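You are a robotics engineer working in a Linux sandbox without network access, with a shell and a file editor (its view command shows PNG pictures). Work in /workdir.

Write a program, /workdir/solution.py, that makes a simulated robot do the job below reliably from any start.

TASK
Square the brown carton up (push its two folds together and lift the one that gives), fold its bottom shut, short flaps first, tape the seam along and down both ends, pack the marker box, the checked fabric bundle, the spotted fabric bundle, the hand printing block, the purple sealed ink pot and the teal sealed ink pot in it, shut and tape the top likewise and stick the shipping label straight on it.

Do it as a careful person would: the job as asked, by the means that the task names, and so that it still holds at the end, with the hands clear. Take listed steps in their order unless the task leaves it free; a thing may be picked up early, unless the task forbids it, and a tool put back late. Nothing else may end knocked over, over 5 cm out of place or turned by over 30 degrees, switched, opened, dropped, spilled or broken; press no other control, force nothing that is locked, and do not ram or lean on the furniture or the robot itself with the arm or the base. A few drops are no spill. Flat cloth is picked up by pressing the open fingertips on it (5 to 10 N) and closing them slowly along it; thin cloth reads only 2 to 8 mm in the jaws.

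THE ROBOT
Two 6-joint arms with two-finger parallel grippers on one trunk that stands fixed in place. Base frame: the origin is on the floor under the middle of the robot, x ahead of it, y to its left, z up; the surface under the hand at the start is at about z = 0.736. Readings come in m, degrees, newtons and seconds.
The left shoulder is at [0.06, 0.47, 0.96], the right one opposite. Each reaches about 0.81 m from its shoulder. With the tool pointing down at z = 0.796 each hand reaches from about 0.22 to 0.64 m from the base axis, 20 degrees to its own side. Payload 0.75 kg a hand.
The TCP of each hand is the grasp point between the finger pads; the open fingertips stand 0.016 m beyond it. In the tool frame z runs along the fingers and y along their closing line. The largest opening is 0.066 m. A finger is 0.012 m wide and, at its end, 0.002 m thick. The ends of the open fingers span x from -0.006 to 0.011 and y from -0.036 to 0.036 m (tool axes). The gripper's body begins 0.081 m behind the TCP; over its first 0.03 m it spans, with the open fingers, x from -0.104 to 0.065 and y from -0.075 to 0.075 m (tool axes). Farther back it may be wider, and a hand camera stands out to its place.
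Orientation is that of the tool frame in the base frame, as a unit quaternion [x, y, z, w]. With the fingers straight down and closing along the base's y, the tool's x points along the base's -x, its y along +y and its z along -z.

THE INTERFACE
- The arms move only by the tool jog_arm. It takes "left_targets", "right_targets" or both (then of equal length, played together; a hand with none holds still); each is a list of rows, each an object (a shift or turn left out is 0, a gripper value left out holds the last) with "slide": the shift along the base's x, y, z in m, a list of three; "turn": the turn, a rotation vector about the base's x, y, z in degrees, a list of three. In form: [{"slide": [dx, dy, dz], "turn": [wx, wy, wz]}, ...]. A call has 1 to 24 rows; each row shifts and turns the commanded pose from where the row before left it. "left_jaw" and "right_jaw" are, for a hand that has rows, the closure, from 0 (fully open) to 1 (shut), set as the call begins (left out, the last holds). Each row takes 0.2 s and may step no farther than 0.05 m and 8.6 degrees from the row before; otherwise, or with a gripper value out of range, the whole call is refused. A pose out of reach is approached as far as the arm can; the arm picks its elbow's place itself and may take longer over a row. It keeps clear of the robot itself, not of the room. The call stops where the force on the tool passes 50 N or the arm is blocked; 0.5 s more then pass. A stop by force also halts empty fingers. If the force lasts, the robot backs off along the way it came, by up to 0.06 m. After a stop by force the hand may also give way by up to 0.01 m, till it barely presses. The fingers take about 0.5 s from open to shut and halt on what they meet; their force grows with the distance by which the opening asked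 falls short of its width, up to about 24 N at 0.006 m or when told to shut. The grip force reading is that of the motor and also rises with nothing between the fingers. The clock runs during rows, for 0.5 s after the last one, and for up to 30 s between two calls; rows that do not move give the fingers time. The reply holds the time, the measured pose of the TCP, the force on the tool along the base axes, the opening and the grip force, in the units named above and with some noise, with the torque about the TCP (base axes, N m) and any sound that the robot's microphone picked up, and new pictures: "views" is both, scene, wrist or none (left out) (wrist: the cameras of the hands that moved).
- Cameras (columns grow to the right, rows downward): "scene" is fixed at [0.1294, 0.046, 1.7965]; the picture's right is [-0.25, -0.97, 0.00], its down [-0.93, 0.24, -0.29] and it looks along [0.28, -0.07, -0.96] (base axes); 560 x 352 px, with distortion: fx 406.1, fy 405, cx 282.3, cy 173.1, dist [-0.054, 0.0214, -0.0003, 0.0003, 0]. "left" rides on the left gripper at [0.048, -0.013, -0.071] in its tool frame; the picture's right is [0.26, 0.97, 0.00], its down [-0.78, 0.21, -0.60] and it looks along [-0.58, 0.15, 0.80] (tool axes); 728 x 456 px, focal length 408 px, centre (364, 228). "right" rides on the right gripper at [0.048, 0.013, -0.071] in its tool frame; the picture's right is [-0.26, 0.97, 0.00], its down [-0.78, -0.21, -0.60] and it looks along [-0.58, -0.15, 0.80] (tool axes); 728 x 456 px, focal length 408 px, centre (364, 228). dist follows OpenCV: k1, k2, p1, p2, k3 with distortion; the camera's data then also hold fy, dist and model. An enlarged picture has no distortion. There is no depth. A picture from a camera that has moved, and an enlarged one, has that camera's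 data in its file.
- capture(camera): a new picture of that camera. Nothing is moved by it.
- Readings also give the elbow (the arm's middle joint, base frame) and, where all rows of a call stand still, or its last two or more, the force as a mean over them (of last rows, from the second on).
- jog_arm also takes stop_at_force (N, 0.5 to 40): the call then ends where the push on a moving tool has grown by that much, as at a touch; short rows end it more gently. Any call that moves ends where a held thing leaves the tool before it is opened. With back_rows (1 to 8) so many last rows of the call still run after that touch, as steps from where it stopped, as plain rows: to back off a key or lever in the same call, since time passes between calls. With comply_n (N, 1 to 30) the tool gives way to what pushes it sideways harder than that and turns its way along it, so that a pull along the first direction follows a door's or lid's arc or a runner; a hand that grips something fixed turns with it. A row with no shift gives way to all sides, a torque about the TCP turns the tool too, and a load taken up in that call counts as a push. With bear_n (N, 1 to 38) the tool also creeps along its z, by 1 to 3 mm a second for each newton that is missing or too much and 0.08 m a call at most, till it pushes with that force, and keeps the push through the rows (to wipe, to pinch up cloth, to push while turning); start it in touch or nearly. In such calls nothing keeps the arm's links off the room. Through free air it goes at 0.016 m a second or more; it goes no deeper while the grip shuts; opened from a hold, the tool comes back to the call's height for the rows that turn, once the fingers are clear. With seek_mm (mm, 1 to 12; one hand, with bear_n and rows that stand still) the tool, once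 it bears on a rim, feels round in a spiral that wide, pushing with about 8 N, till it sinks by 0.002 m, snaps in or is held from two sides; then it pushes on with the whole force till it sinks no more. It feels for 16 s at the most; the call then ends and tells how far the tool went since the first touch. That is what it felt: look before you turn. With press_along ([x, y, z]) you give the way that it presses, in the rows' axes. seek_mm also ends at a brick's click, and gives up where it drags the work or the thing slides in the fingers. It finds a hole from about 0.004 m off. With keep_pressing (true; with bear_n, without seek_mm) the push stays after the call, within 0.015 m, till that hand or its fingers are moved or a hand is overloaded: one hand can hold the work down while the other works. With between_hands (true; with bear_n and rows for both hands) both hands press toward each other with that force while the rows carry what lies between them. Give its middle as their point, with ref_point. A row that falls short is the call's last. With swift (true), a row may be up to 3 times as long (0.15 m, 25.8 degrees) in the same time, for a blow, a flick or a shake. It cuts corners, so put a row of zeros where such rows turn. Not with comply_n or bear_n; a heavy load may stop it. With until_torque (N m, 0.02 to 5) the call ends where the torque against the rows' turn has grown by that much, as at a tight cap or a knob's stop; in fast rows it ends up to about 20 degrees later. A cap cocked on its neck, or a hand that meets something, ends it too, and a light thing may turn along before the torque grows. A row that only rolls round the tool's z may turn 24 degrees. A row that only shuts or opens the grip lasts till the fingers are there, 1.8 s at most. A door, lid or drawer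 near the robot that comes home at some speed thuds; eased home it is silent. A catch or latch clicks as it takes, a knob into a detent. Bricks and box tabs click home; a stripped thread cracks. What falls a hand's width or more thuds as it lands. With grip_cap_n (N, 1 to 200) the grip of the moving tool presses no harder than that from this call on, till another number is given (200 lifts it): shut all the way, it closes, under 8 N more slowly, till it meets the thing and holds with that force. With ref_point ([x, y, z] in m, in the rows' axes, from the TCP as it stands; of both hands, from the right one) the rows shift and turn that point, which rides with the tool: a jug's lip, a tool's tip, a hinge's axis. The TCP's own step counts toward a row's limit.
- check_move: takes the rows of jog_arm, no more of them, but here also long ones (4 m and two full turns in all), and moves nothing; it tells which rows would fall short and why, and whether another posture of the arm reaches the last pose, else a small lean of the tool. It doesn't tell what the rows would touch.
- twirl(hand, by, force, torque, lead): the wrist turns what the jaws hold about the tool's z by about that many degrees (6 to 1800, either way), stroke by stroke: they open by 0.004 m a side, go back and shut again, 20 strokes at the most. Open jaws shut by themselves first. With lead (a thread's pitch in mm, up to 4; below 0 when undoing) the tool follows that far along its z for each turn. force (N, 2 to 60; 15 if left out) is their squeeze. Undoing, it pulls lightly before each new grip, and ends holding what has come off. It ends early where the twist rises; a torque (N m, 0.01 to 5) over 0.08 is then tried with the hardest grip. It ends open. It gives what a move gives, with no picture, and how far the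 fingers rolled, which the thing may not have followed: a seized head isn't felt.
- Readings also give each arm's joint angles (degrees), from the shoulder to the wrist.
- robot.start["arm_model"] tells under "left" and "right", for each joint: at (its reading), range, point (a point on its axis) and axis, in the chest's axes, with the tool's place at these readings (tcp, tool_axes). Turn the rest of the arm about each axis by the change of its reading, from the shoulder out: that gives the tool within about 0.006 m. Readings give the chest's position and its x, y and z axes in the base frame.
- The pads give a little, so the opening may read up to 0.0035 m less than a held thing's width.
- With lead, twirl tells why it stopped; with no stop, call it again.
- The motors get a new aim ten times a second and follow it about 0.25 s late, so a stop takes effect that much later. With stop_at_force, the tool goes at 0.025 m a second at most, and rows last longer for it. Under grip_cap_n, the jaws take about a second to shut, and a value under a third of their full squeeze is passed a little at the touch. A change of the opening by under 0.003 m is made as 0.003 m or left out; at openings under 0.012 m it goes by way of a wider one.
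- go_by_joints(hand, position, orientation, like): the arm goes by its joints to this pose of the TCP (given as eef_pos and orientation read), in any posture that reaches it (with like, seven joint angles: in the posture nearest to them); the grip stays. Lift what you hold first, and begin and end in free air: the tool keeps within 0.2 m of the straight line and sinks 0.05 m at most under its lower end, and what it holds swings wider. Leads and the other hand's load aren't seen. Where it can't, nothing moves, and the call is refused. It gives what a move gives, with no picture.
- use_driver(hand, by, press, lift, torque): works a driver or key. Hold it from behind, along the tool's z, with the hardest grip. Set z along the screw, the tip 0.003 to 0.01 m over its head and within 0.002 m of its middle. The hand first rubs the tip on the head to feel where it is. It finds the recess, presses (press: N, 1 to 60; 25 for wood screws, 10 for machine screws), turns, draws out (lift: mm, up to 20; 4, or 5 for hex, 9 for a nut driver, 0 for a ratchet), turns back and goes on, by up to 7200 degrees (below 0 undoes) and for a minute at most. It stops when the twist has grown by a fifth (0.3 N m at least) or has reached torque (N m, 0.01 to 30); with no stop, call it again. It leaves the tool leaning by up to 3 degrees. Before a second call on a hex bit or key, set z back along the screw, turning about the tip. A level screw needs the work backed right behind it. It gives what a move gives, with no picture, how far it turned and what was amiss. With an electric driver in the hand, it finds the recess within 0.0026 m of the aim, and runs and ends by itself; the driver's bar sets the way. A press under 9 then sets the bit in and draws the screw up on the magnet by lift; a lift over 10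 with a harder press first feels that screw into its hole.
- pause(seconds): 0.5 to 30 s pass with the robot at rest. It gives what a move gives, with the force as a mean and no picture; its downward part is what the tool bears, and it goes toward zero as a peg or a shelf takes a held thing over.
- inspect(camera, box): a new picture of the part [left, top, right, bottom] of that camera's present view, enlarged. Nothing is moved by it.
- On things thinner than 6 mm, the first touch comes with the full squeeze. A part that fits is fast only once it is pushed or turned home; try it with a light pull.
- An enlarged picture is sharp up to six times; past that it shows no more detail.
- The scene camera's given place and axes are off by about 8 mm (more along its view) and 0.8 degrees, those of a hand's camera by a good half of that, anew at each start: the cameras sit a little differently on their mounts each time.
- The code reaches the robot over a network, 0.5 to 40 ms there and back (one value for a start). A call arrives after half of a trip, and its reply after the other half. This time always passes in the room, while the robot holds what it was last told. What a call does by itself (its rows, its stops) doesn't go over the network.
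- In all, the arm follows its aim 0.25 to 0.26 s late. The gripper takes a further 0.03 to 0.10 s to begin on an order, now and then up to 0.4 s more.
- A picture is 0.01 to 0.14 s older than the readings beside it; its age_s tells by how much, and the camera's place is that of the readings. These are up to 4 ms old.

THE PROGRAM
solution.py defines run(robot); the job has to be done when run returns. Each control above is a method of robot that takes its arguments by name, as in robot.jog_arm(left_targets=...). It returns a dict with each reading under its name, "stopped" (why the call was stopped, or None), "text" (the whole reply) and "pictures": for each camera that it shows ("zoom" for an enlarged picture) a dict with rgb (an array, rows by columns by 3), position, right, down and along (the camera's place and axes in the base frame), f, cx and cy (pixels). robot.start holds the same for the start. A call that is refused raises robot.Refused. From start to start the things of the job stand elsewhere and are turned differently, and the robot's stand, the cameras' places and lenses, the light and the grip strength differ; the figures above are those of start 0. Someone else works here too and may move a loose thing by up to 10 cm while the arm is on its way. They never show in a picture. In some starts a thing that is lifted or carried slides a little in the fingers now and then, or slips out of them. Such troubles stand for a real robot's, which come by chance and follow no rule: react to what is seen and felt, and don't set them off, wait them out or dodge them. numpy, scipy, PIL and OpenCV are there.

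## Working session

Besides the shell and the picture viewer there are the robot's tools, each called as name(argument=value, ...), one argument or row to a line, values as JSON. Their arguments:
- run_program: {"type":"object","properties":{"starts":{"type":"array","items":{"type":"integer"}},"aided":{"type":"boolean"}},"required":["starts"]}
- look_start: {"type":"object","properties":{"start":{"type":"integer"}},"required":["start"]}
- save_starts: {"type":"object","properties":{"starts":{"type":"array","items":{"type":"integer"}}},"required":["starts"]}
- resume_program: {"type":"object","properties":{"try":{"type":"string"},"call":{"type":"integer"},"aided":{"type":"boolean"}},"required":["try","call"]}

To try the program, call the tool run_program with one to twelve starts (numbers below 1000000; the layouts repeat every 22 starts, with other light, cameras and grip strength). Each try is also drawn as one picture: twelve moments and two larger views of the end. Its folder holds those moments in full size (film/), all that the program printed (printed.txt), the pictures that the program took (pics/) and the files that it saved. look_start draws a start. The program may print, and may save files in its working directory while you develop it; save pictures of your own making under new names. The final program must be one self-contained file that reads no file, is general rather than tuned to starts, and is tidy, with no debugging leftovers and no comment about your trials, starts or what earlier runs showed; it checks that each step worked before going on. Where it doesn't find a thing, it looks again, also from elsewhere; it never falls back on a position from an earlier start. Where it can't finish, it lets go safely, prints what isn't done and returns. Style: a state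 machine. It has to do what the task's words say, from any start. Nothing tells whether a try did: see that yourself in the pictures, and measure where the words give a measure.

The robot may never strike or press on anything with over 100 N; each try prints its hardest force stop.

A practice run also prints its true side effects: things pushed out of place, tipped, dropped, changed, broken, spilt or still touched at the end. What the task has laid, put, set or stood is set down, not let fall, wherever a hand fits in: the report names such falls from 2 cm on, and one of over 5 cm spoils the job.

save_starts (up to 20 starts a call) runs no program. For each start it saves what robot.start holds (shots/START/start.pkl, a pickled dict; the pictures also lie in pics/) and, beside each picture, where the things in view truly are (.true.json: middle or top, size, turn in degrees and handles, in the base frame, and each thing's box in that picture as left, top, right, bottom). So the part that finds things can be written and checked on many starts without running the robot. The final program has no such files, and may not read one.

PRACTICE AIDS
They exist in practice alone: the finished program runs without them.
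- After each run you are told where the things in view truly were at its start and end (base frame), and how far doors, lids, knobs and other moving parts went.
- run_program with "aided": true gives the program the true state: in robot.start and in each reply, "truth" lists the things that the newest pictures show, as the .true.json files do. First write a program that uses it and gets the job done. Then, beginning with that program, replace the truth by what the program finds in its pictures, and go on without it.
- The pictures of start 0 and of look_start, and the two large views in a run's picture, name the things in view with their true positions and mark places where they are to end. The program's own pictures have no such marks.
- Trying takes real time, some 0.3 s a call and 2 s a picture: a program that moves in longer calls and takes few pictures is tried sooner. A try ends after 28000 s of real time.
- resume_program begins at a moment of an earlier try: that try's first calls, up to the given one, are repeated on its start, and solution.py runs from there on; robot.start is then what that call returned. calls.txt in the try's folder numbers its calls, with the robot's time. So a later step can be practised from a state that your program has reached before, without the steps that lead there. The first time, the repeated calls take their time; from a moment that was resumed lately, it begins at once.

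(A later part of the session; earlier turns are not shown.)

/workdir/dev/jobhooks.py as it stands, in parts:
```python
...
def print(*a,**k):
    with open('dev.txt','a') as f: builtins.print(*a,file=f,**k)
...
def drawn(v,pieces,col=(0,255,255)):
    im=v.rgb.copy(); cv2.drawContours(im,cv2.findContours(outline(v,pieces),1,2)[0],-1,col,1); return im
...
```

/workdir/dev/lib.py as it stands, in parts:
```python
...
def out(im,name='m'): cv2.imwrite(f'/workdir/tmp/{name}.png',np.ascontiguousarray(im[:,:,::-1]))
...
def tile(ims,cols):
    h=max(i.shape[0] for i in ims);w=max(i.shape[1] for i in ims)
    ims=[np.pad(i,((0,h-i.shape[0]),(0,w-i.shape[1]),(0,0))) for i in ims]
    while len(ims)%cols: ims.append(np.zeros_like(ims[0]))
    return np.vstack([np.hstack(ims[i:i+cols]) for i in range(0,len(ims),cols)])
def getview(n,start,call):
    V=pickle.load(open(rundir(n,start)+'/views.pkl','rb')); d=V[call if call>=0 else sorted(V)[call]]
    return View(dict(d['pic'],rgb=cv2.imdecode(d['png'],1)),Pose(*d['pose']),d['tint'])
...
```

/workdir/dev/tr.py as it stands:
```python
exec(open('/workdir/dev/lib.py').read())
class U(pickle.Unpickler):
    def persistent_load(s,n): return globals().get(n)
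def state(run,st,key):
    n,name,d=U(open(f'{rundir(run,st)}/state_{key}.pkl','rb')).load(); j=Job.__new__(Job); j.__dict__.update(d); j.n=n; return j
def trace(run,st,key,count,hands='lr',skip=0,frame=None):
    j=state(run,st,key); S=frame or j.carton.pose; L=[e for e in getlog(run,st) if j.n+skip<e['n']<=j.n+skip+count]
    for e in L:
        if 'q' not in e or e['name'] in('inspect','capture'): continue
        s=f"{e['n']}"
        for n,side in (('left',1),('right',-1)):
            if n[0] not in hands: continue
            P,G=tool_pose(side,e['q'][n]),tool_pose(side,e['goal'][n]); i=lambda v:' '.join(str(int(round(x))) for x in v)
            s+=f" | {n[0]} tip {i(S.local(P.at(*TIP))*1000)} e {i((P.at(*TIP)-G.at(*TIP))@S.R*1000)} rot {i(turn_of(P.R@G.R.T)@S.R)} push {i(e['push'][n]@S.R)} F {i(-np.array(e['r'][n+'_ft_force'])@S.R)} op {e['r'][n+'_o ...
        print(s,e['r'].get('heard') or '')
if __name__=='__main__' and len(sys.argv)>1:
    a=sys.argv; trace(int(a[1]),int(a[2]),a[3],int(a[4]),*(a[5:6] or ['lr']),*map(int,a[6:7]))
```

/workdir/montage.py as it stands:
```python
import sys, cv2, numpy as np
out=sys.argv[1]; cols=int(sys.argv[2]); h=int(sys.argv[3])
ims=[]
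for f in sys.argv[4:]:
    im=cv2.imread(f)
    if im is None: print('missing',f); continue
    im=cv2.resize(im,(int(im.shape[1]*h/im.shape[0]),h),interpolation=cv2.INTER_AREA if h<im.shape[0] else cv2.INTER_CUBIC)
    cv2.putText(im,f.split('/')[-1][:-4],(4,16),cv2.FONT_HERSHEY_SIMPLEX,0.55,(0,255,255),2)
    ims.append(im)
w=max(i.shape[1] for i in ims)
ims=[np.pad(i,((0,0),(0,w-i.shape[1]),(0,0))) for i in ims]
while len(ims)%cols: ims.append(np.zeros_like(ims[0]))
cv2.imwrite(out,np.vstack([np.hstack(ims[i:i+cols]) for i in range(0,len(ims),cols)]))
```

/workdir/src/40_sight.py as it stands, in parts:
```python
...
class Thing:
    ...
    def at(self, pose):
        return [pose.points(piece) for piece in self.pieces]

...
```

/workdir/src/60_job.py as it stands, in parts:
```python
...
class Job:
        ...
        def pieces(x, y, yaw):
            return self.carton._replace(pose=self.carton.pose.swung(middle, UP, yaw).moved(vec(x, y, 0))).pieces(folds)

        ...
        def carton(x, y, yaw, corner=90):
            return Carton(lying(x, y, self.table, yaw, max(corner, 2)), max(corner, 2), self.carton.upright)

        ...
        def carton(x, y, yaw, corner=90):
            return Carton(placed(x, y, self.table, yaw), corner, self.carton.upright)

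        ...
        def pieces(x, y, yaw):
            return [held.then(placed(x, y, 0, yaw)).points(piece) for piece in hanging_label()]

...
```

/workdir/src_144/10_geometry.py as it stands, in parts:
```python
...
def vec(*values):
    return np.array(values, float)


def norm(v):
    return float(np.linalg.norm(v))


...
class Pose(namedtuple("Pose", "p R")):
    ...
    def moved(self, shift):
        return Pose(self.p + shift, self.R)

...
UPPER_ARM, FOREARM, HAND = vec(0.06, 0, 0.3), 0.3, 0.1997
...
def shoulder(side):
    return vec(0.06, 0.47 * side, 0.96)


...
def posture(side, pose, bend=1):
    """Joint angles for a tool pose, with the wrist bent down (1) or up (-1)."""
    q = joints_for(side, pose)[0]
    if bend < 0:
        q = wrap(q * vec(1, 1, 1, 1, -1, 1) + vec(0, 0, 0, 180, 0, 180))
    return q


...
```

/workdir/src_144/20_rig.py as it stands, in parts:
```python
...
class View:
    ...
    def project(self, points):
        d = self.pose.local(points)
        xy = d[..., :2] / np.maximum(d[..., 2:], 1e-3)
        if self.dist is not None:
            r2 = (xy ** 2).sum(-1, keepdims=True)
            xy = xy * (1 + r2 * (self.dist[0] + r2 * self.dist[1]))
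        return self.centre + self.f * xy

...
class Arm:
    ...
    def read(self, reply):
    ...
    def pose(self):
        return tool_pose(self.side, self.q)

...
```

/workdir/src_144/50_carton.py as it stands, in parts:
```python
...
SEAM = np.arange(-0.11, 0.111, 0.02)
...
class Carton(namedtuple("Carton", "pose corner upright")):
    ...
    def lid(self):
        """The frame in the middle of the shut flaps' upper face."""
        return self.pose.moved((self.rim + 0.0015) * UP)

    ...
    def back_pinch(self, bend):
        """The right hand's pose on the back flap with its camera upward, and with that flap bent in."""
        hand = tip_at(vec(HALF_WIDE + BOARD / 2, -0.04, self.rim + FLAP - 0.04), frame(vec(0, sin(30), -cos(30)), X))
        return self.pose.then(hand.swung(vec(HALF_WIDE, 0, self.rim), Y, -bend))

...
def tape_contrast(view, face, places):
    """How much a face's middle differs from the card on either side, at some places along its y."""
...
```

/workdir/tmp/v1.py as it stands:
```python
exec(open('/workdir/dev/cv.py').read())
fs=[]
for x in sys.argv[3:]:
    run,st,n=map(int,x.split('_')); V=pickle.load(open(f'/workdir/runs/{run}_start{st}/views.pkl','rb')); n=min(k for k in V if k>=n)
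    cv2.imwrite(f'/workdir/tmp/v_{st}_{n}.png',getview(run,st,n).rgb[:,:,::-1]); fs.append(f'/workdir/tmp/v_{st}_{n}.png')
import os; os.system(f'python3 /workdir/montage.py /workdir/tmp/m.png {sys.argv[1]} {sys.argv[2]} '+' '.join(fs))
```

```bash
cd /workdir; cat > tmp/h1.py <<'E'
exec(open('/workdir/dev/cv.py').read())
j=state(151,1037,'review_tube'); v=getview(151,1037,126)
j2=state(151,1037,'review_flaps'); v2=getview(151,1037,135)
out(tile([drawn(v,j.carton.pieces()),drawn(v2,j2.carton.pieces())],2))
E
python3 tmp/h1.py; python3 dev/tr.py 151 1037 stand_up 17 r 8; grep -h -A3 "== [0-9]* stand_up t" runs/15[01]_start*/dev.txt runs/14*_start*/dev.txt | grep seen | cut -c1-150 | head -50
```

```text
118 | r tip 190 -133 198 e -3 -2 1 rot 0 0 1 push 0 0 0 F 8 -2 -1 op 2.4 
119 | r tip 214 -133 182 e -5 -2 0 rot 0 0 1 push 0 0 0 F 8 -2 0 op 2.4 
120 | r tip 220 -107 131 e 12 5 0 rot 1 -2 -1 push 0 0 0 F -5 4 -9 op 2.7 
121 | r tip 220 -106 131 e 12 5 1 rot 1 -1 -1 push 0 0 0 F -9 2 -8 op 2.7 
122 | r tip 218 -104 132 e 10 7 2 rot 0 0 -1 push 0 0 0 F -26 -10 11 op 2.4 
123 | r tip 217 -104 134 e 9 7 3 rot 0 0 -1 push 0 0 0 F -29 -10 11 op 2.4 
124 | r tip 217 -102 139 e 23 9 4 rot 0 -2 -2 push 0 0 0 F -35 -9 5 op 2.4 
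125 | r tip 217 -105 141 e -1 6 8 rot 1 0 0 push 0 0 0 F -13 2 -9 op 2.4 
127 | r tip 217 -105 141 e -1 6 8 rot 1 0 0 push 0 0 0 F -12 0 -8 op 2.4 
128 | r tip 219 -108 137 e 1 3 4 rot 1 0 0 push 0 0 0 F 0 -3 2 op 2.7 
129 | r tip 219 -112 134 e 1 -1 0 rot 0 0 0 push 0 0 0 F 1 -2 3 op 18.7 
130 | r tip 280 -142 133 e 0 -1 0 rot 0 0 0 push 0 0 0 F 6 0 0 op 18.7 
131 | r tip 295 -142 134 e 0 -1 0 rot 0 0 0 push 0 0 0 F 6 8 -14 op 18.7 
132 | r tip 308 -535 371 e 2 0 1 rot 0 0 0 push 0 0 0 F -5 0 5 op 18.7 
133 | r tip 307 -536 372 e 1 0 2 rot 0 0 0 push 0 0 0 F -6 2 4 op 18.7 
      card 0.89 hid 0.08 table 0.015   117  seen [ 0.419 -0.054] -5 th 39/40 err [ 3. -2. -2.] -0.6 t91 
      card 0.75 hid 0.11 table 0.115   126  seen [0.431 0.002] -3 th 27/29 err [ 11. -34.  -7.] -0.8 t87 bb-6 bt-12
      card 0.56 hid 0.54 table 0.006   119  seen [0.454 0.015] -4 th 41/42 err [ 4.  7. -2.] 1.3 t90 
      card 0.96 hid 0.05 table 0.004   134  seen [ 0.431 -0.05 ] -4 th 35/34 err [ 5. -4. -3.] 0.0 t90 bb-3
      card 0.95 hid 0.07 table 0.008   177  seen [ 0.421 -0.08 ] -3 th 39/39 err [ 3. -8. -2.] -0.4 t90 
      card 0.82 hid 0.19 table 0.004   141  seen [0.425 0.01 ] -3 th 39/40 err [ 2. -5. -0.] 1.0 t91 
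      card 0.86 hid 0.11 table 0.054   171  seen [ 0.431 -0.006] 0 th 34/38 err [ 4. -7. -4.] 3.3 t88 bb-4
      card 0.91 hid 0.13 table 0.017   156  seen [ 0.419 -0.046] -4 th 41/41 err [ 1. -3. -2.] -0.1 t91 
      card 0.87 hid 0.12 table 0.060   112  seen [ 0.416 -0.078] -4 th 48/47 err [ 1.  2. -1.] 1.3 t89 bb-4
      card 0.89 hid 0.12 table 0.020   196  seen [ 0.415 -0.004] -4 th 44/43 err [-2. -2. -2.] -1.0 t91 
      card 0.85 hid 0.18 table 0.013   119  seen [0.45  0.019] -3 th 40/40 err [ 6.  2. -3.] 1.0 t92 
      card 0.83 hid 0.15 table 0.041   158  seen [0.426 0.006] -3 th 36/36 err [ 8. -6. -4.] -0.2 t90 
      card 0.81 hid 0.22 table 0.008   116  seen [ 0.421 -0.001] -4 th 42/41 err [-2. -3. -3.] 0.3 t91 
      card 0.89 hid 0.08 table 0.008   120  seen [ 0.422 -0.048] -4 th 38/39 err [ 3. -3.  1.] 0.0 t90 
      card 0.74 hid 0.23 table 0.050   116  seen [ 0.412 -0.108] -4 th 50/48 err [ 2. -1. -1.] -0.6 t90 bb-4
      card 0.93 hid 0.09 table 0.007   158  seen [0.422 0.005] -4 th 37/37 err [ 2. -3. -2.] 0.4 t91 
      card 0.95 hid 0.07 table 0.020   119  seen [0.428 0.003] -4 th 41/41 err [  3. -19.  -9.] -1.3 t90 bb-4
      card 0.56 hid 0.54 table 0.005   115  seen [0.457 0.016] -4 th 41/41 err [ 6.  6. -1.] 0.6 t91 
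      card 0.97 hid 0.05 table 0.003   123  seen [ 0.427 -0.048] -4 th 36/35 err [ 3. -3. -2.] 0.3 t90 
      card 0.67 hid 0.48 table 0.010   160  seen [ 0.418 -0.031] -4 th 41/41 err [-3.  3. -4.] -0.2 t91 
      card 0.71 hid 0.13 table 0.008   136  seen [ 0.421 -0.005] -3 th 43/41 err [ -1. -10.  -1.] -0.5 t91 
      card 0.95 hid 0.07 table 0.005   154  seen [ 0.418 -0.082] -3 th 40/41 err [ 3. -6. -2.] 0.8 t90 
      card 0.90 hid 0.11 table 0.024   114  seen [ 0.421 -0.001] -4 th 42/41 err [ 1. -9. -3.] -0.5 t90 bb-3
      card 0.83 hid 0.19 table 0.005   139  seen [0.425 0.011] -4 th 39/39 err [ 2. -6.  0.] 1.2 t91 bb-3
```

View /workdir/tmp/m.png

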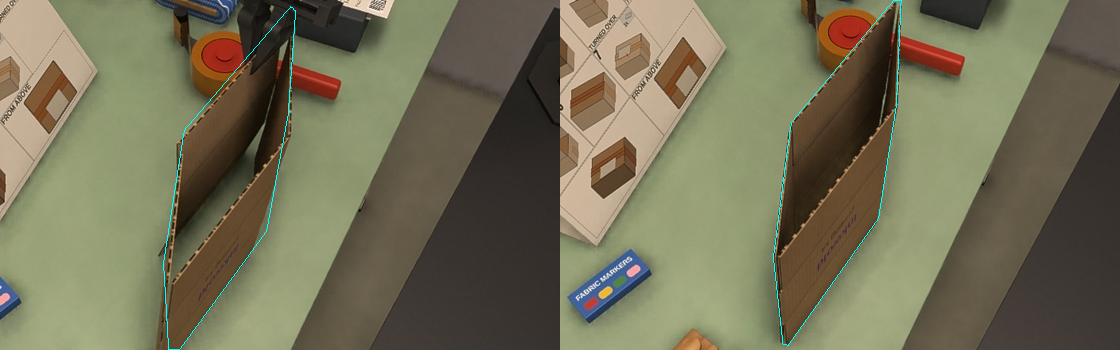

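```bash
cd /workdir; sed -n 105,239p src/10_geometry.py; sed -n 160,236p runs/151_start1095/dev.txt | cut -c1-170
```

```text
    def then(self, other):
        return Pose(self.p + self.R @ other.p, self.R @ other.R)

    def inverse(self):
        return Pose(-self.R.T @ self.p, self.R.T)

    def moved(self, shift):
        return Pose(self.p + shift, self.R)

    def swung(self, point, axis, angle):
        R = rot(axis, angle)
        return Pose(point + R @ (self.p - point), R @ self.R)

    def toward(self, other, share):
        return Pose(self.p + share * (other.p - self.p), turned(share * turn_of(other.R @ self.R.T)) @ self.R)


def placed(x, y, z, yaw):
    return Pose(vec(x, y, z), rot(UP, yaw))


TIP, RAIL = vec(0.0025, 0, 0.016), vec(0, 0, -0.086)
WIDE, SHUT = 0.066, 0.0
WAYS = np.array([heading(angle) * cos(rise) + UP * sin(rise) for angle in range(0, 360, 5) for rise in (0, 35)] + [UP])


def tip_at(point, axes, aside=0.0):
    """The tool pose that brings the fingers' end to a place; `aside` picks a point on their closing line."""
    return Pose(point - axes @ (TIP + aside * Y), axes)


def fingers(opening):
    """Points all over each finger, in the tool frame."""
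    sections = [(np.interp(back, [0, 0.065], [0.006, 0.027]), np.interp(back, [0, 0.06], [0.002, 0.027]), back)
                for back in np.linspace(0, 0.09, 10)]
    return [TIP + [(x, side * (opening / 2 + y), -back) for wide, thick, back in sections for x in (-wide, 0, wide) for y in (0, thick)]
            for side in (1, -1)]


def hand_points(opening):
    """The same for the whole hand."""
    points = list(itertools.product((-0.018, 0.018), np.linspace(-0.075, 0.075, 11), (0.09, 0.114)))
    for x, back in ((0.04, 0.086), (0.064, 0.086), (0.064, 0.108), (-0.05, 0.11), (-0.078, 0.11), (-0.106, 0.112), (-0.115, 0.133)):
        points += [(x, y, back) for y in (-0.024, 0, 0.024)]
    return np.vstack([*fingers(opening), np.array(points) * vec(1, 1, -1) + TIP * UP])


def clearance(points, pieces):
    """About how far the points keep from the nearest of some convex pieces that stand on the table."""
    extents = points @ WAYS.T
    return float(min((extents - (piece @ WAYS.T).max(0)).max(1).min() for piece in pieces))


# -------------------------------------------------------------- kinematics
# Joint vectors leave out the fixed third joint. `side` is 1 for the left arm and -1 for the right.

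JOINT_RANGE = np.array([[-175, 175], [-104, 70], [2, 178], [-175, 175], [-105, 126], [-175, 175]], float)
UPPER_ARM, FOREARM, HAND = vec(0.06, 0, 0.3), 0.3, 0.1997
READY, FOLDED = vec(-15, -32, 112, 0, 100, -15), vec(-5, -80, 165, 0, 30, -15)


def shoulder(side):
    return vec(0.06, 0.47 * side, 0.96)


def linkage(side, q):
    """The tool pose, and each joint's axis and a point on it."""
    waist = rot(UP, -side * q[0])
    upper = waist @ rot(Y, q[1])
    fore = upper @ rot(Y, q[2])
    rolled = fore @ rot(UP, -side * q[3])
    tool = rolled @ rot(Y, q[4]) @ rot(UP, -side * q[5])
    elbow = shoulder(side) + upper @ UPPER_ARM
    wrist = elbow + fore[:, 2] * FOREARM
    axes = np.array([-side * UP, waist[:, 1], waist[:, 1], -side * fore[:, 2], rolled[:, 1], -side * tool[:, 2]])
    points = np.array([shoulder(side), shoulder(side), elbow, wrist, wrist, wrist])
    return Pose(wrist + tool[:, 2] * HAND, tool), axes, points


def tool_pose(side, q):
    return linkage(side, q)[0]


def arm_pieces(side, q):
    """An arm's rough shape, as convex pieces."""
    tool, _, points = linkage(side, q)
    ball = np.array([heading(angle) * cos(rise) + UP * sin(rise) for angle in range(0, 360, 45) for rise in (-50, 0, 50)])
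    knots = [centre + radius * ball for centre, radius in zip((*points[1:4], tool.at(*RAIL), tool.at(*TIP)),
                                                              (0.03, 0.05, 0.05, 0.07, 0.025))]
    return [np.vstack(pair) for pair in zip(knots, knots[1:])]


def joints_for(side, pose, near=None):
    """Joint angles for a tool pose, and how far they stay inside their ranges (negative out of reach)."""
    d = pose.at(0, 0, -HAND) - shoulder(side)
    a, b = norm(UPPER_ARM), FOREARM
    c = min(max(norm(d), 0.02), a + b - 1e-6)
    crank = atan2(UPPER_ARM[0], UPPER_ARM[2])
    lift = atan2(norm(d[:2]), d[2]) - math.degrees(math.acos((a * a + c * c - b * b) / (2 * a * c))) - crank
    bend = 180 - math.degrees(math.acos((a * a + b * b - c * c) / (2 * a * b))) + crank
    W = (rot(UP, bearing(d)) @ rot(Y, lift + bend)).T @ pose.R
    q = vec(-side * bearing(d), lift, bend, -side * atan2(W[1, 2], W[0, 2]),
            atan2(norm(W[:2, 2]), W[2, 2]), -side * atan2(W[2, 1], -W[2, 0]))
    if near is not None:
        flipped = q * vec(1, 1, 1, 1, -1, 1) + vec(0, 0, 0, 180, 0, 180)
        q = min((near + wrap(option - near) for option in (q, flipped)), key=lambda o: np.abs(o - near).sum())
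    margin = min((q - JOINT_RANGE[:, 0]).min(), (JOINT_RANGE[:, 1] - q).min())
    return q, float(min(margin, 1000 * (a + b - norm(d))))


def posture(side, pose, bend=1):
    """Joint angles for a tool pose, with the wrist bent down (1) or up (-1)."""
    q = joints_for(side, pose)[0]
    if bend < 0:
        q = wrap(q * vec(1, 1, 1, 1, -1, 1) + vec(0, 0, 0, 180, 0, 180))
    return q


def ease(q):
    """How far a posture stays from the joints' ends, from a stretched elbow and from a straight wrist."""
    return float(min((q - JOINT_RANGE[:, 0]).min() - 8, (JOINT_RANGE[:, 1] - q).min() - 8, q[2] - 42, abs(q[4]) - 12))


def weight_torques(side, q):
    """The torques (N m) with which the arm's own weight loads its joints."""
    tool, axes, points = linkage(side, q)
    base, elbow, wrist = points[1:4]
    masses = ((1, 0.8, base + 0.63 * (elbow - base)), (2, 0.33, elbow + 0.37 * (wrist - elbow)),
              (3, 0.42, elbow + 0.83 * (wrist - elbow)), (4, 0.12, tool.at(0, 0, -0.153)),
              (5, 0.55, tool.at(-0.012, 0, -0.1)))
    torques = np.zeros(6)
    for joint, mass, centre in masses:
        torques[:joint + 1] += (np.cross(centre - points, -9.81 * mass * UP) * axes).sum(1)[:joint + 1]
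    return torques
      lid l lag [ 1. -2.  2.]
   far half rips 5 snaps 0 calls 14 [  2. 111.  14.]
== 820 tape_far_end1 t=1213 k=0.64
   far end rips 0 snaps 0 calls 7 [ -1. 118. -23.]
tape_far_end: the tape did not run onto the far end
       
== 830 review_flaps t=1226 k=0.64
      card 0.75 hid 0.02 table 0.028   854  seen [ 0.408 -0.042] 53 th 90/None err [ 1. -3.  1.] -0.1 t90 
      site off 3 2
== 854 steady_lid t=1271 k=0.64
      lid l lag [ 0. -2.  4.]
== 857 take_gun2 t=1280 k=0.64
    tape g hidden 0.12
    tape g scene [-1. -0.] 0 hand [-5.  3.] -1 sh 0.77
   red 0.23
== 877 tape_near_end2 t=1304 k=0.64
   gun err [-3. -1.  3.] 88
   near end rips 5 snaps 0 calls 13 [   5. -100.   -9.]
== 896 tape_seam2 t=1328 k=0.64
   near half rips 12 snaps 1 calls 19 [ 4. 13. 17.]
      lid l lag [ 0. -2.  2.]
   far half rips 10 snaps 0 calls 13 [  0. 116.  14.]
== 939 tape_far_end2 t=1380 k=0.64
   far end rips 0 snaps 0 calls 8 [ -3. 119. -25.]
tape_far_end: the tape did not run onto the far end
       
== 950 review_flaps1 t=1393 k=0.64
      card 0.75 hid 0.02 table 0.027   974  seen [ 0.409 -0.043] 51 th 90/None err [ 1. -3.  1.] 0.4 t90 
      site off 3 1
== 974 steady_lid1 t=1438 k=0.64
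      lid l lag [ 1. -1.  4.]
== 977 take_gun3 t=1447 k=0.64
    tape g hidden 0.14
    tape g scene [-1.  1.] 0 hand [-5.  2.] 0 sh 0.75
   red 0.22
== 996 tape_near_end3 t=1470 k=0.64
   gun err [-4. -1.  2.] 88
   near end rips 7 snaps 0 calls 10 [   2. -113.   -8.]
== 1012 tape_seam3 t=1492 k=0.64
   near half rips 19 snaps 0 calls 14 [-2. 14. 13.]
      lid l lag [-1. -1.  2.]
   far half rips 15 snaps 0 calls 12 [  0. 116.  11.]
== 1051 tape_far_end3 t=1541 k=0.64
   far end rips 1 snaps 0 calls 10 [  3. 119. -33.]
       
== 1067 put_gun_back1 t=1564 k=0.64
== 1083 check_tape1 t=1596 k=0.64
      card 0.74 hid 0.03 table 0.028   1084  seen [ 0.405 -0.037] 52 th 90/None err [ 2. -4.  1.] -1.1 t90 
      contrast 0.01 0.73
check_tape: the tape does not cover the seam
== 1084 review_flaps2 t=1596 k=0.64
== 1086 check_tape2 t=1598 k=0.64
      card 0.75 hid 0.03 table 0.026   1087  seen [ 0.404 -0.037] 52 th 90/None err [ 0. -3.  1.] -0.7 t90 
      contrast 0.01 0.72
check_tape: the tape does not cover the seam
== 1087 review_flaps3 t=1598 k=0.64
      card 0.74 hid 0.03 table 0.026   1090  seen [ 0.404 -0.037] 52 th 90/None err [ 0. -3.  1.] -0.7 t90 
      site off 6 1
== 1090 steady_lid2 t=1600 k=0.64
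      lid l lag [ 1. -4.  4.]
== 1093 take_gun4 t=1608 k=0.64
    tape g scene [-2.  0.] 1 hand [-3.  2.] 1 sh 0.74
   red 0.22
== 1113 tape_near_end4 t=1632 k=0.64
   gun err [-6. -1.  2.] 88
   near end rips 11 snaps 1 calls 11 [   3. -104.  -11.]
== 1130 tape_seam4 t=1656 k=0.64
   near half rips 26 snaps 0 calls 16 [-0. 10. 15.]
      lid l lag [-1. -2.  2.]
   far half rips 20 snaps 0 calls 12 [  1. 114.  16.]
== 1171 tape_far_end4 t=1705 k=0.64
   far end rips 0 snaps 0 calls 9 [ -1. 120. -21.]
tape_far_end: the tape did not run onto the far end
       
== 1183 give_up t=1720 k=0.64
       
Not done: fold and tape its top; stick the label on
```

```bash
cd /workdir; cat > tmp/h1.py <<'E'
exec(open('/workdir/dev/cv.py').read())
j=state(151,1095,'review_flaps2'); v=getview(151,1095,1084)
print(tape_contrast(v,j.carton.lid,SEAM))
im=v.rgb.copy()
for y in SEAM:
    for x in (0,.05,-.05): cv2.circle(im,tuple(np.int32(v.project(j.carton.lid.at(x,y,0)))),1,(0,255,255),-1)
out(cv2.resize(im,None,fx=2,fy=2))
E
python3 tmp/h1.py; sed -n 40,75p runs/151_start1095/dev.txt | cut -c1-150; python3 dev/tr.py 151 1095 tape_far_end1 10 r;  python3 dev/tr.py 151 1095 tape_far_end 13 r
```

```text
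[0.7674 0.7319 0.7339 0.7375 0.749  0.7083 0.7436 0.7178 0.5146 0.7726 0.0378 0.0126]
   red 0.23
== 279 tape_near_end t=416 k=0.71
   gun err [-5. -1.  3.] 87
   near end rips 3 snaps 0 calls 12 [   3. -102.   -9.]
== 297 tape_seam t=440 k=0.71
   near half rips 7 snaps 0 calls 15 [-2. 15. 12.]
      lid l lag [ 1. -1. -0.]
   far half rips 5 snaps 0 calls 15 [  2. 117.  13.]
== 339 tape_far_end t=492 k=0.71
   far end rips 2 snaps 0 calls 9 [ -1. 119. -21.]
       
== 354 put_gun_back t=514 k=0.71
== 370 check_tape t=546 k=0.71
      card 0.83 hid 0.04 table 0.006   371  seen [ 0.398 -0.039] 51 th 90/None err [ 2. -5. -2.] -1.1 t90 
      contrast 0.66 0.72
      contrast 0.96 0.98
      contrast 0.12 0.12
== 375 turn_straight t=554 k=0.71
      card 0.83 hid 0.04 table 0.007   376  seen [ 0.398 -0.039] 51 th 90/None err [ 3. -6. -2.] -0.6 t90 
      site off 17 43
    cc [-0.1 -0.5 -0.1]
      card 0.82 hid 0.01 table 0.015   391  seen [ 0.383 -0.056] 11 th 90/88 err [ 2. -7. -2.] -1.1 t90 
== 391 lay_over t=579 k=0.71
    cc [ 0.4 -0.5  0.3]
== 410 see_which_way_up t=617 k=0.71
      contrast 0.01 0.02
      card 0.81 hid 0.00 table 0.015   413  seen [ 0.478 -0.055] 2 th 90/None err [  1. -10.  -1.] 1.4 t180 
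== 413 stand_up1 t=617 k=0.71
    cc [ 0.   0.3 -0.2]
      card 0.83 hid 0.07 table 0.007   430  seen [ 0.389 -0.006] 4 th 90/88 err [  4. -14. -11.] 0.6 t92 ft-4
== 430 let_go t=644 k=0.71
       
== 434 take_good t=652 k=0.71
      card 0.84 hid 0.00 table 0.013   435  seen [ 0.389 -0.003] 3 th 90/None err [ 6. -9.  1.] 1.2 t90 
      site off 5 1
== 437 draw_good_near t=652 k=0.71
821 | r tip 18 215 256 e -2 -70 55 rot 31 1 -1 push 0 0 0 F 12 9 4 op 22.0 
822 | r tip 20 284 198 e 0 -2 -4 rot 1 0 -1 push 0 0 0 F 14 14 0 op 22.0 
823 | r tip 20 294 178 e 0 -1 -3 rot 1 0 0 push 0 0 0 F 13 14 0 op 22.0 
824 | r tip 20 295 180 e 0 -1 -1 rot 0 0 0 push 0 0 0 F 14 14 -1 op 22.0 
825 | r tip 23 280 178 e 2 -6 -3 rot -1 0 -1 push 0 -5 0 F -16 -18 12 op 23.9 
826 | r tip 24 272 193 e 3 -15 -5 rot -1 1 -2 push 0 -6 0 F -9 -11 12 op 24.7 
827 | r tip 24 268 194 e 4 -15 -7 rot -1 1 -2 push 0 -6 -1 F -16 -19 12 op 24.7 
828 | r tip 25 263 188 e 4 -15 -8 rot -2 1 -2 push 0 -6 -1 F -15 -18 11 op 24.7 
829 | r tip 25 259 183 e 5 -15 -7 rot -2 1 -1 push 0 -6 -1 F -16 -19 12 op 24.7 
340 | r tip 17 212 347 e -2 -62 49 rot 28 0 0 push 0 0 0 F 13 10 8 op 22.0 
341 | r tip 20 276 299 e 1 1 1 rot 1 0 0 push 0 0 0 F 15 16 5 op 22.0 
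342 | r tip 19 285 278 e 0 0 0 rot 1 0 0 push 0 0 0 F 15 16 4 op 22.0 
343 | r tip 20 284 278 e 1 0 0 rot 1 0 0 push 0 0 0 F 15 17 4 op 22.0 
344 | r tip 20 284 278 e 1 -1 0 rot 0 0 0 push 0 0 0 F 14 18 4 op 22.0 
345 | r tip 22 272 274 e 3 -3 -4 rot -2 1 0 push 0 -5 0 F -18 -23 6 op 23.2 
346 | r tip 25 267 287 e 6 -9 -2 rot -2 1 -1 push 0 -6 0 F 0 -3 10 op 23.9 
347 | r tip 26 263 293 e 6 -13 -2 rot -2 1 -2 push 0 -7 0 F -7 -10 10 op 24.3 
348 | r tip 26 263 285 e 7 -15 0 rot -1 1 -2 push 0 -7 -1 F 4 2 1 op 24.3 rip
349 | r tip 27 265 268 e 8 -16 -3 rot -1 1 -2 push 0 -7 -1 F 2 -1 0 op 24.7 
350 | r tip 26 267 258 e 7 -16 -3 rot -1 1 -2 push 0 -7 -1 F 15 13 3 op 24.7 rip
351 | r tip 23 209 299 e 4 -5 -1 rot -2 1 0 push 0 -2 0 F -16 -15 4 op 23.6 
352 | r tip 22 193 384 e 3 2 -3 rot -1 1 1 push 0 0 0 F -2 -1 10 op 22.4 
```

View /workdir/tmp/m.png

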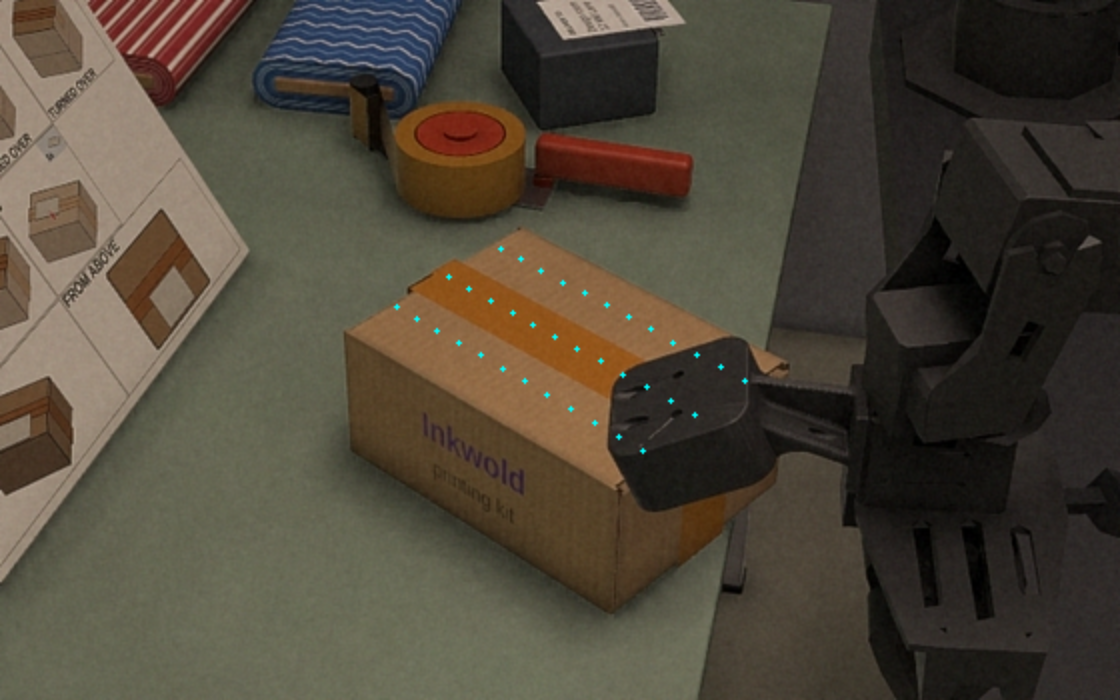

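```bash
cd /workdir; cat > tmp/h3.py <<'E'
import re,glob,numpy as np
D=[]
for f in glob.glob('/workdir/runs/1[2-5]*_start*/dev.txt'):
    m=re.findall(r'table seen ([\d.]+) felt ([\d.]+) ([\d.]+)',open(f).read())
    if m: a=np.array(m[0],float); D.append((f.split('/')[3],(a[1:]-a[0])*1000))
A=np.array([d for _,d in D]); print(len(A),A.mean(0),A.std(0)); print([(n,np.round(d,1).tolist()) for n,d in D if np.abs(d).max()>3.5])
E
python3 tmp/h3.py; sed -n 60,135p dev/jobhooks.py | cut -c1-260
```

```text
73 [0.00958904 0.13150685] [0.82663941 1.04931507]
[]
    B=job.label_place if job.right.goal.p[1]>-0.25 or tag=='done' else job.label.pose
    snap(job,'l_'+tag,B.p,0.12); t=truth('shipping label')
    if t: print('  ',N(),tag,np.round(B.local(t['centre'])*1000),round(wrap(t['yaw']+90-B.yaw,180)),t['tilt'],np.round((np.array(t['foot_top_z'])-B.p[2])*1000),'op',job.right.opening,'e',np.round((job.right.pose.p-job.right.goal.p)@B.R*1000))
def drawn(v,pieces,col=(0,255,255)):
    im=v.rgb.copy(); cv2.drawContours(im,cv2.findContours(outline(v,pieces),1,2)[0],-1,col,1); return im
class _P(pickle.Pickler):
    def persistent_id(s,o):
        if o is ROBOT: return 'ROBOT'
        if isinstance(o,type) and globals().get(o.__name__) is o and o is not Counter: return o.__name__
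class _U(pickle.Unpickler):
    def persistent_load(s,n): return globals()[n]
class DevJob(Job):
    def step(self,state):
        name=state.__name__; self.count=getattr(self,'count',Counter()); key=f'{name}{self.count[name] or ""}'
        with open(f'state_{key}.pkl','wb') as f: _P(f).dump((N(),name,self.__dict__))
        self.count[name]+=1
        print(f'== {N()} {key} t={self.rig.reply["clock"]:.0f} k={self.crease_strength:.2f}')
        if STOP and (key in STOP.split() or 'review' in key and 'REVIEW' in STOP): return None
        after=super().step(state)
        if SNAPS=='all' or name in SNAPS or after is None:
            if self.carton: snap(self,key); print('      ',flapstate())
        return after
    def see_carton(self,*a,**k):
        try: return super().see_carton(*a,**k)
        finally: cstat(self)
    def see_lying_carton(self,*a,**k):
        try: return super().see_lying_carton(*a,**k)
        finally: cstat(self)
    def see_flat_carton(self,*a,**k):
        try: return super().see_flat_carton(*a,**k)
        finally: cstat(self)
    def check_carton(self,view,pieces):
        region=outline(view,pieces); print(f'      card {share(view,CARD,region):.2f} hid {hidden(view,pieces,view.arms):.2f} table {share(view,("table",),region):.3f}',end=''); super().check_carton(view,pieces)
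    def hidden_share(self,v,thing,pose):
        h=super().hidden_share(v,thing,pose)
        if h>0.1: print(f'    {thing.name[:6]} hidden {h:.2f}')
        return h
    def pick_up_gun(self):
        try: return super().pick_up_gun()
        finally:
            d=VIEWS[max(VIEWS)]
            if d['cam']=='right': print('   red',round(View(dict(d['pic'],rgb=cv2.imdecode(d['png'],1)),None,d['tint']).painted('red').mean(),2))
    def see_gun_in_hand(self):
        super().see_gun_in_hand(); t=truth('red tape gun')
        if t: print('   gun err',np.round((self.right.pose.then(self.gun_in_hand).local(t['centre'])-(-0.1415,0.0505,-0.002))*1000),t['tilt'])
    def confirm(self,thing,v,*a):
        p=thing.refine([v],thing.pose)
        ts=[t for t in truths() if t['name'][-7:]==thing.name[-7:]]; t=min(ts,key=lambda t:norm(t['centre']-p.p),default=None); off=vec(-0.1415,0.0505,0)*(thing.name=='tape gun')
        if t: print('   ',thing.name[:6],'scene',((thing.pose.local(t['centre'])-off)*1000).round()[:2],round(wrap(thing.pose.yaw-t['yaw'],90)),'hand',((p.local(t['centre'])-off)*1000).round()[:2],round(wrap(p.yaw-t['yaw'],90)),f'sh {share(v,thing.colours,outl
        return super().confirm(thing,v,*a)
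    def confirm_carton(self,*a):
        try: super().confirm_carton(*a)
        finally: print('    cc',(LASTFIT[0]*(1000,1000,1)).round(1))
    def see_label_in_hand(self):
        try: return super().see_label_in_hand()
        finally: print('    lh',(LASTFIT[0]*(1000,1000,1)).round(1))
    def check_label(self):
        try: return super().check_label()
        finally: lab(self,'done')
    def stow_good(self):
        after=super().stow_good(); self.rig.overlook(self.carton.middle,0.2)
        print('    in:',*[f"{t['name'][:4]} {(self.carton.pose.local(t['centre'])*1000).round()} {t.get('tilt')}" for t in truths() if 'carton' not in t['name'] and np.abs(self.carton.pose.local(t['centre'])).max()<0.12],flapstate())
        return after
    def lay_tape(self,*a):
        n=N(); s=self.rig.sounds['snap']
        try: super().lay_tape(*a)
        finally: print(f'   {a[0]} rips {self.rips[a[0]]} snaps {self.rig.sounds["snap"]-s} calls {N()-n}',(self.carton.lid.local(self.right.pose.at(*self.gun_in_hand.p))*1000).round())
    def stands_at(self,site,*a):
        print(f'      site off {norm(level(self.carton.pose.p-site.p))*1000:.0f} {self.carton.pose.yaw-site.yaw:.0f}'); return super().stands_at(site,*a)
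    def press_lid(self,arm):
        try: super().press_lid(arm)
        finally: print(f'      lid {arm.name[0]} lag',(arm.lag()*1000).round())
    def feel_table(self,poses):
        t=self.table; super().feel_table(poses); print(f"   table seen {t:.4f} felt {self.left.table:.4f} {self.right.table:.4f} edge {self.edge.p[0]:.3f} {self.edge.yaw:.0f}")
def run(robot):
    global ROBOT,RESUME
```

```bash
cd /workdir; cat > tmp/h1.py <<'E'
exec(open('/workdir/dev/cv.py').read())
for run,st,key in ((151,1037,'review_flaps'),(151,57,'brace'),(151,57,'crease_walls')):
  j=state(run,st,key); c=j.carton
  for dy in (0,-0.02,-0.04,-0.06):
    p=c.back_pinch(0).moved(c.pose.R@vec(0,dy,0)); o=p.moved(c.pose.R@vec(0,-0.035,0.06))
    print(dy,p.p,posture(-1,p).round(),posture(-1,o).round(),norm(o.at(0,0,-HAND)-shoulder(-1)).round(3))
  print(j.standing_sites[0].p)
E
python3 tmp/h1.py; python3 tmp/v1.py 3 400 151_1037_109 151_1037_126 151_1037_135 >/dev/null; ls runs/151_start1037/film
```

```text
00_0s.png
01_22s.png
02_37s.png
03_58s.png
04_81s.png
05_103s.png
06_115s.png
07_134s.png
08_160s.png
09_193s.png
10_222s.png
11_253s.pngTraceback (most recent call last):
  File "/workdir/tmp/h1.py", line 6, in <module>
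    print(dy,p.p,posture(-1,p).round(),posture(-1,o).round(),norm(o.at(0,0,-HAND)-shoulder(-1)).round(3))
                                                             ^^^^^^^^^^^^^^^^^^^^^^^^^^^^^^^^^^^^^^^^
AttributeError: 'float' object has no attribute 'round'
```

```bash
cd /workdir; sed -i 's/norm(o.at(0,0,-HAND)-shoulder(-1)).round(3)/round(norm(o.at(0,0,-HAND)-shoulder(-1)),3)/' tmp/h1.py; python3 tmp/h1.py
```

```text
0 [ 0.523  -0.0188  0.9846] [ 37.  60.  12.  23.  89. 133.] [ 35.  54.  12.  24.  95. 133.] 0.614
-0.02 [ 0.5223 -0.0388  0.9846] [ 36.  51.  28.  24.  82. 128.] [ 33.  48.  22.  24.  91. 129.] 0.603
-0.04 [ 0.5217 -0.0587  0.9846] [ 34.  45.  39.  24.  78. 125.] [ 31.  41.  35.  25.  87. 125.] 0.593
-0.06 [ 0.521  -0.0787  0.9846] [ 32.  41.  47.  25.  76. 122.] [ 29.  37.  43.  25.  84. 122.] 0.583
[ 0.385  -0.045   0.7392]
0 [ 0.5145 -0.0288  0.9053] [ 37.  52.  42.  26.  70. 119.] [ 34.  45.  44.  26.  76. 118.] 0.581
-0.02 [ 0.5154 -0.0487  0.9053] [ 35.  48.  49.  27.  68. 115.] [ 32.  41.  50.  27.  75. 115.] 0.572
-0.04 [ 0.5162 -0.0687  0.9053] [ 33.  45.  55.  28.  67. 112.] [ 30.  39.  55.  28.  73. 113.] 0.563
-0.06 [ 0.5171 -0.0887  0.9053] [ 31.  43.  59.  29.  65. 110.] [ 28.  36.  59.  28.  73. 110.] 0.554
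[ 0.42   -0.045   0.7439]
0 [ 0.5343 -0.0359  0.9873] [ 35.  59.  12.  23.  89. 132.] [ 33.  53.  12.  24.  96. 132.] 0.613
-0.02 [ 0.5333 -0.0559  0.9873] [ 34.  50.  30.  24.  82. 127.] [ 31.  47.  23.  25.  91. 129.] 0.603
-0.04 [ 0.5322 -0.0759  0.9873] [ 32.  45.  40.  25.  78. 124.] [ 29.  41.  35.  25.  87. 125.] 0.593
-0.06 [ 0.5312 -0.0958  0.9873] [ 31.  41.  47.  25.  76. 121.] [ 27.  37.  43.  26.  85. 122.] 0.583
[ 0.42   -0.045   0.7439]
```

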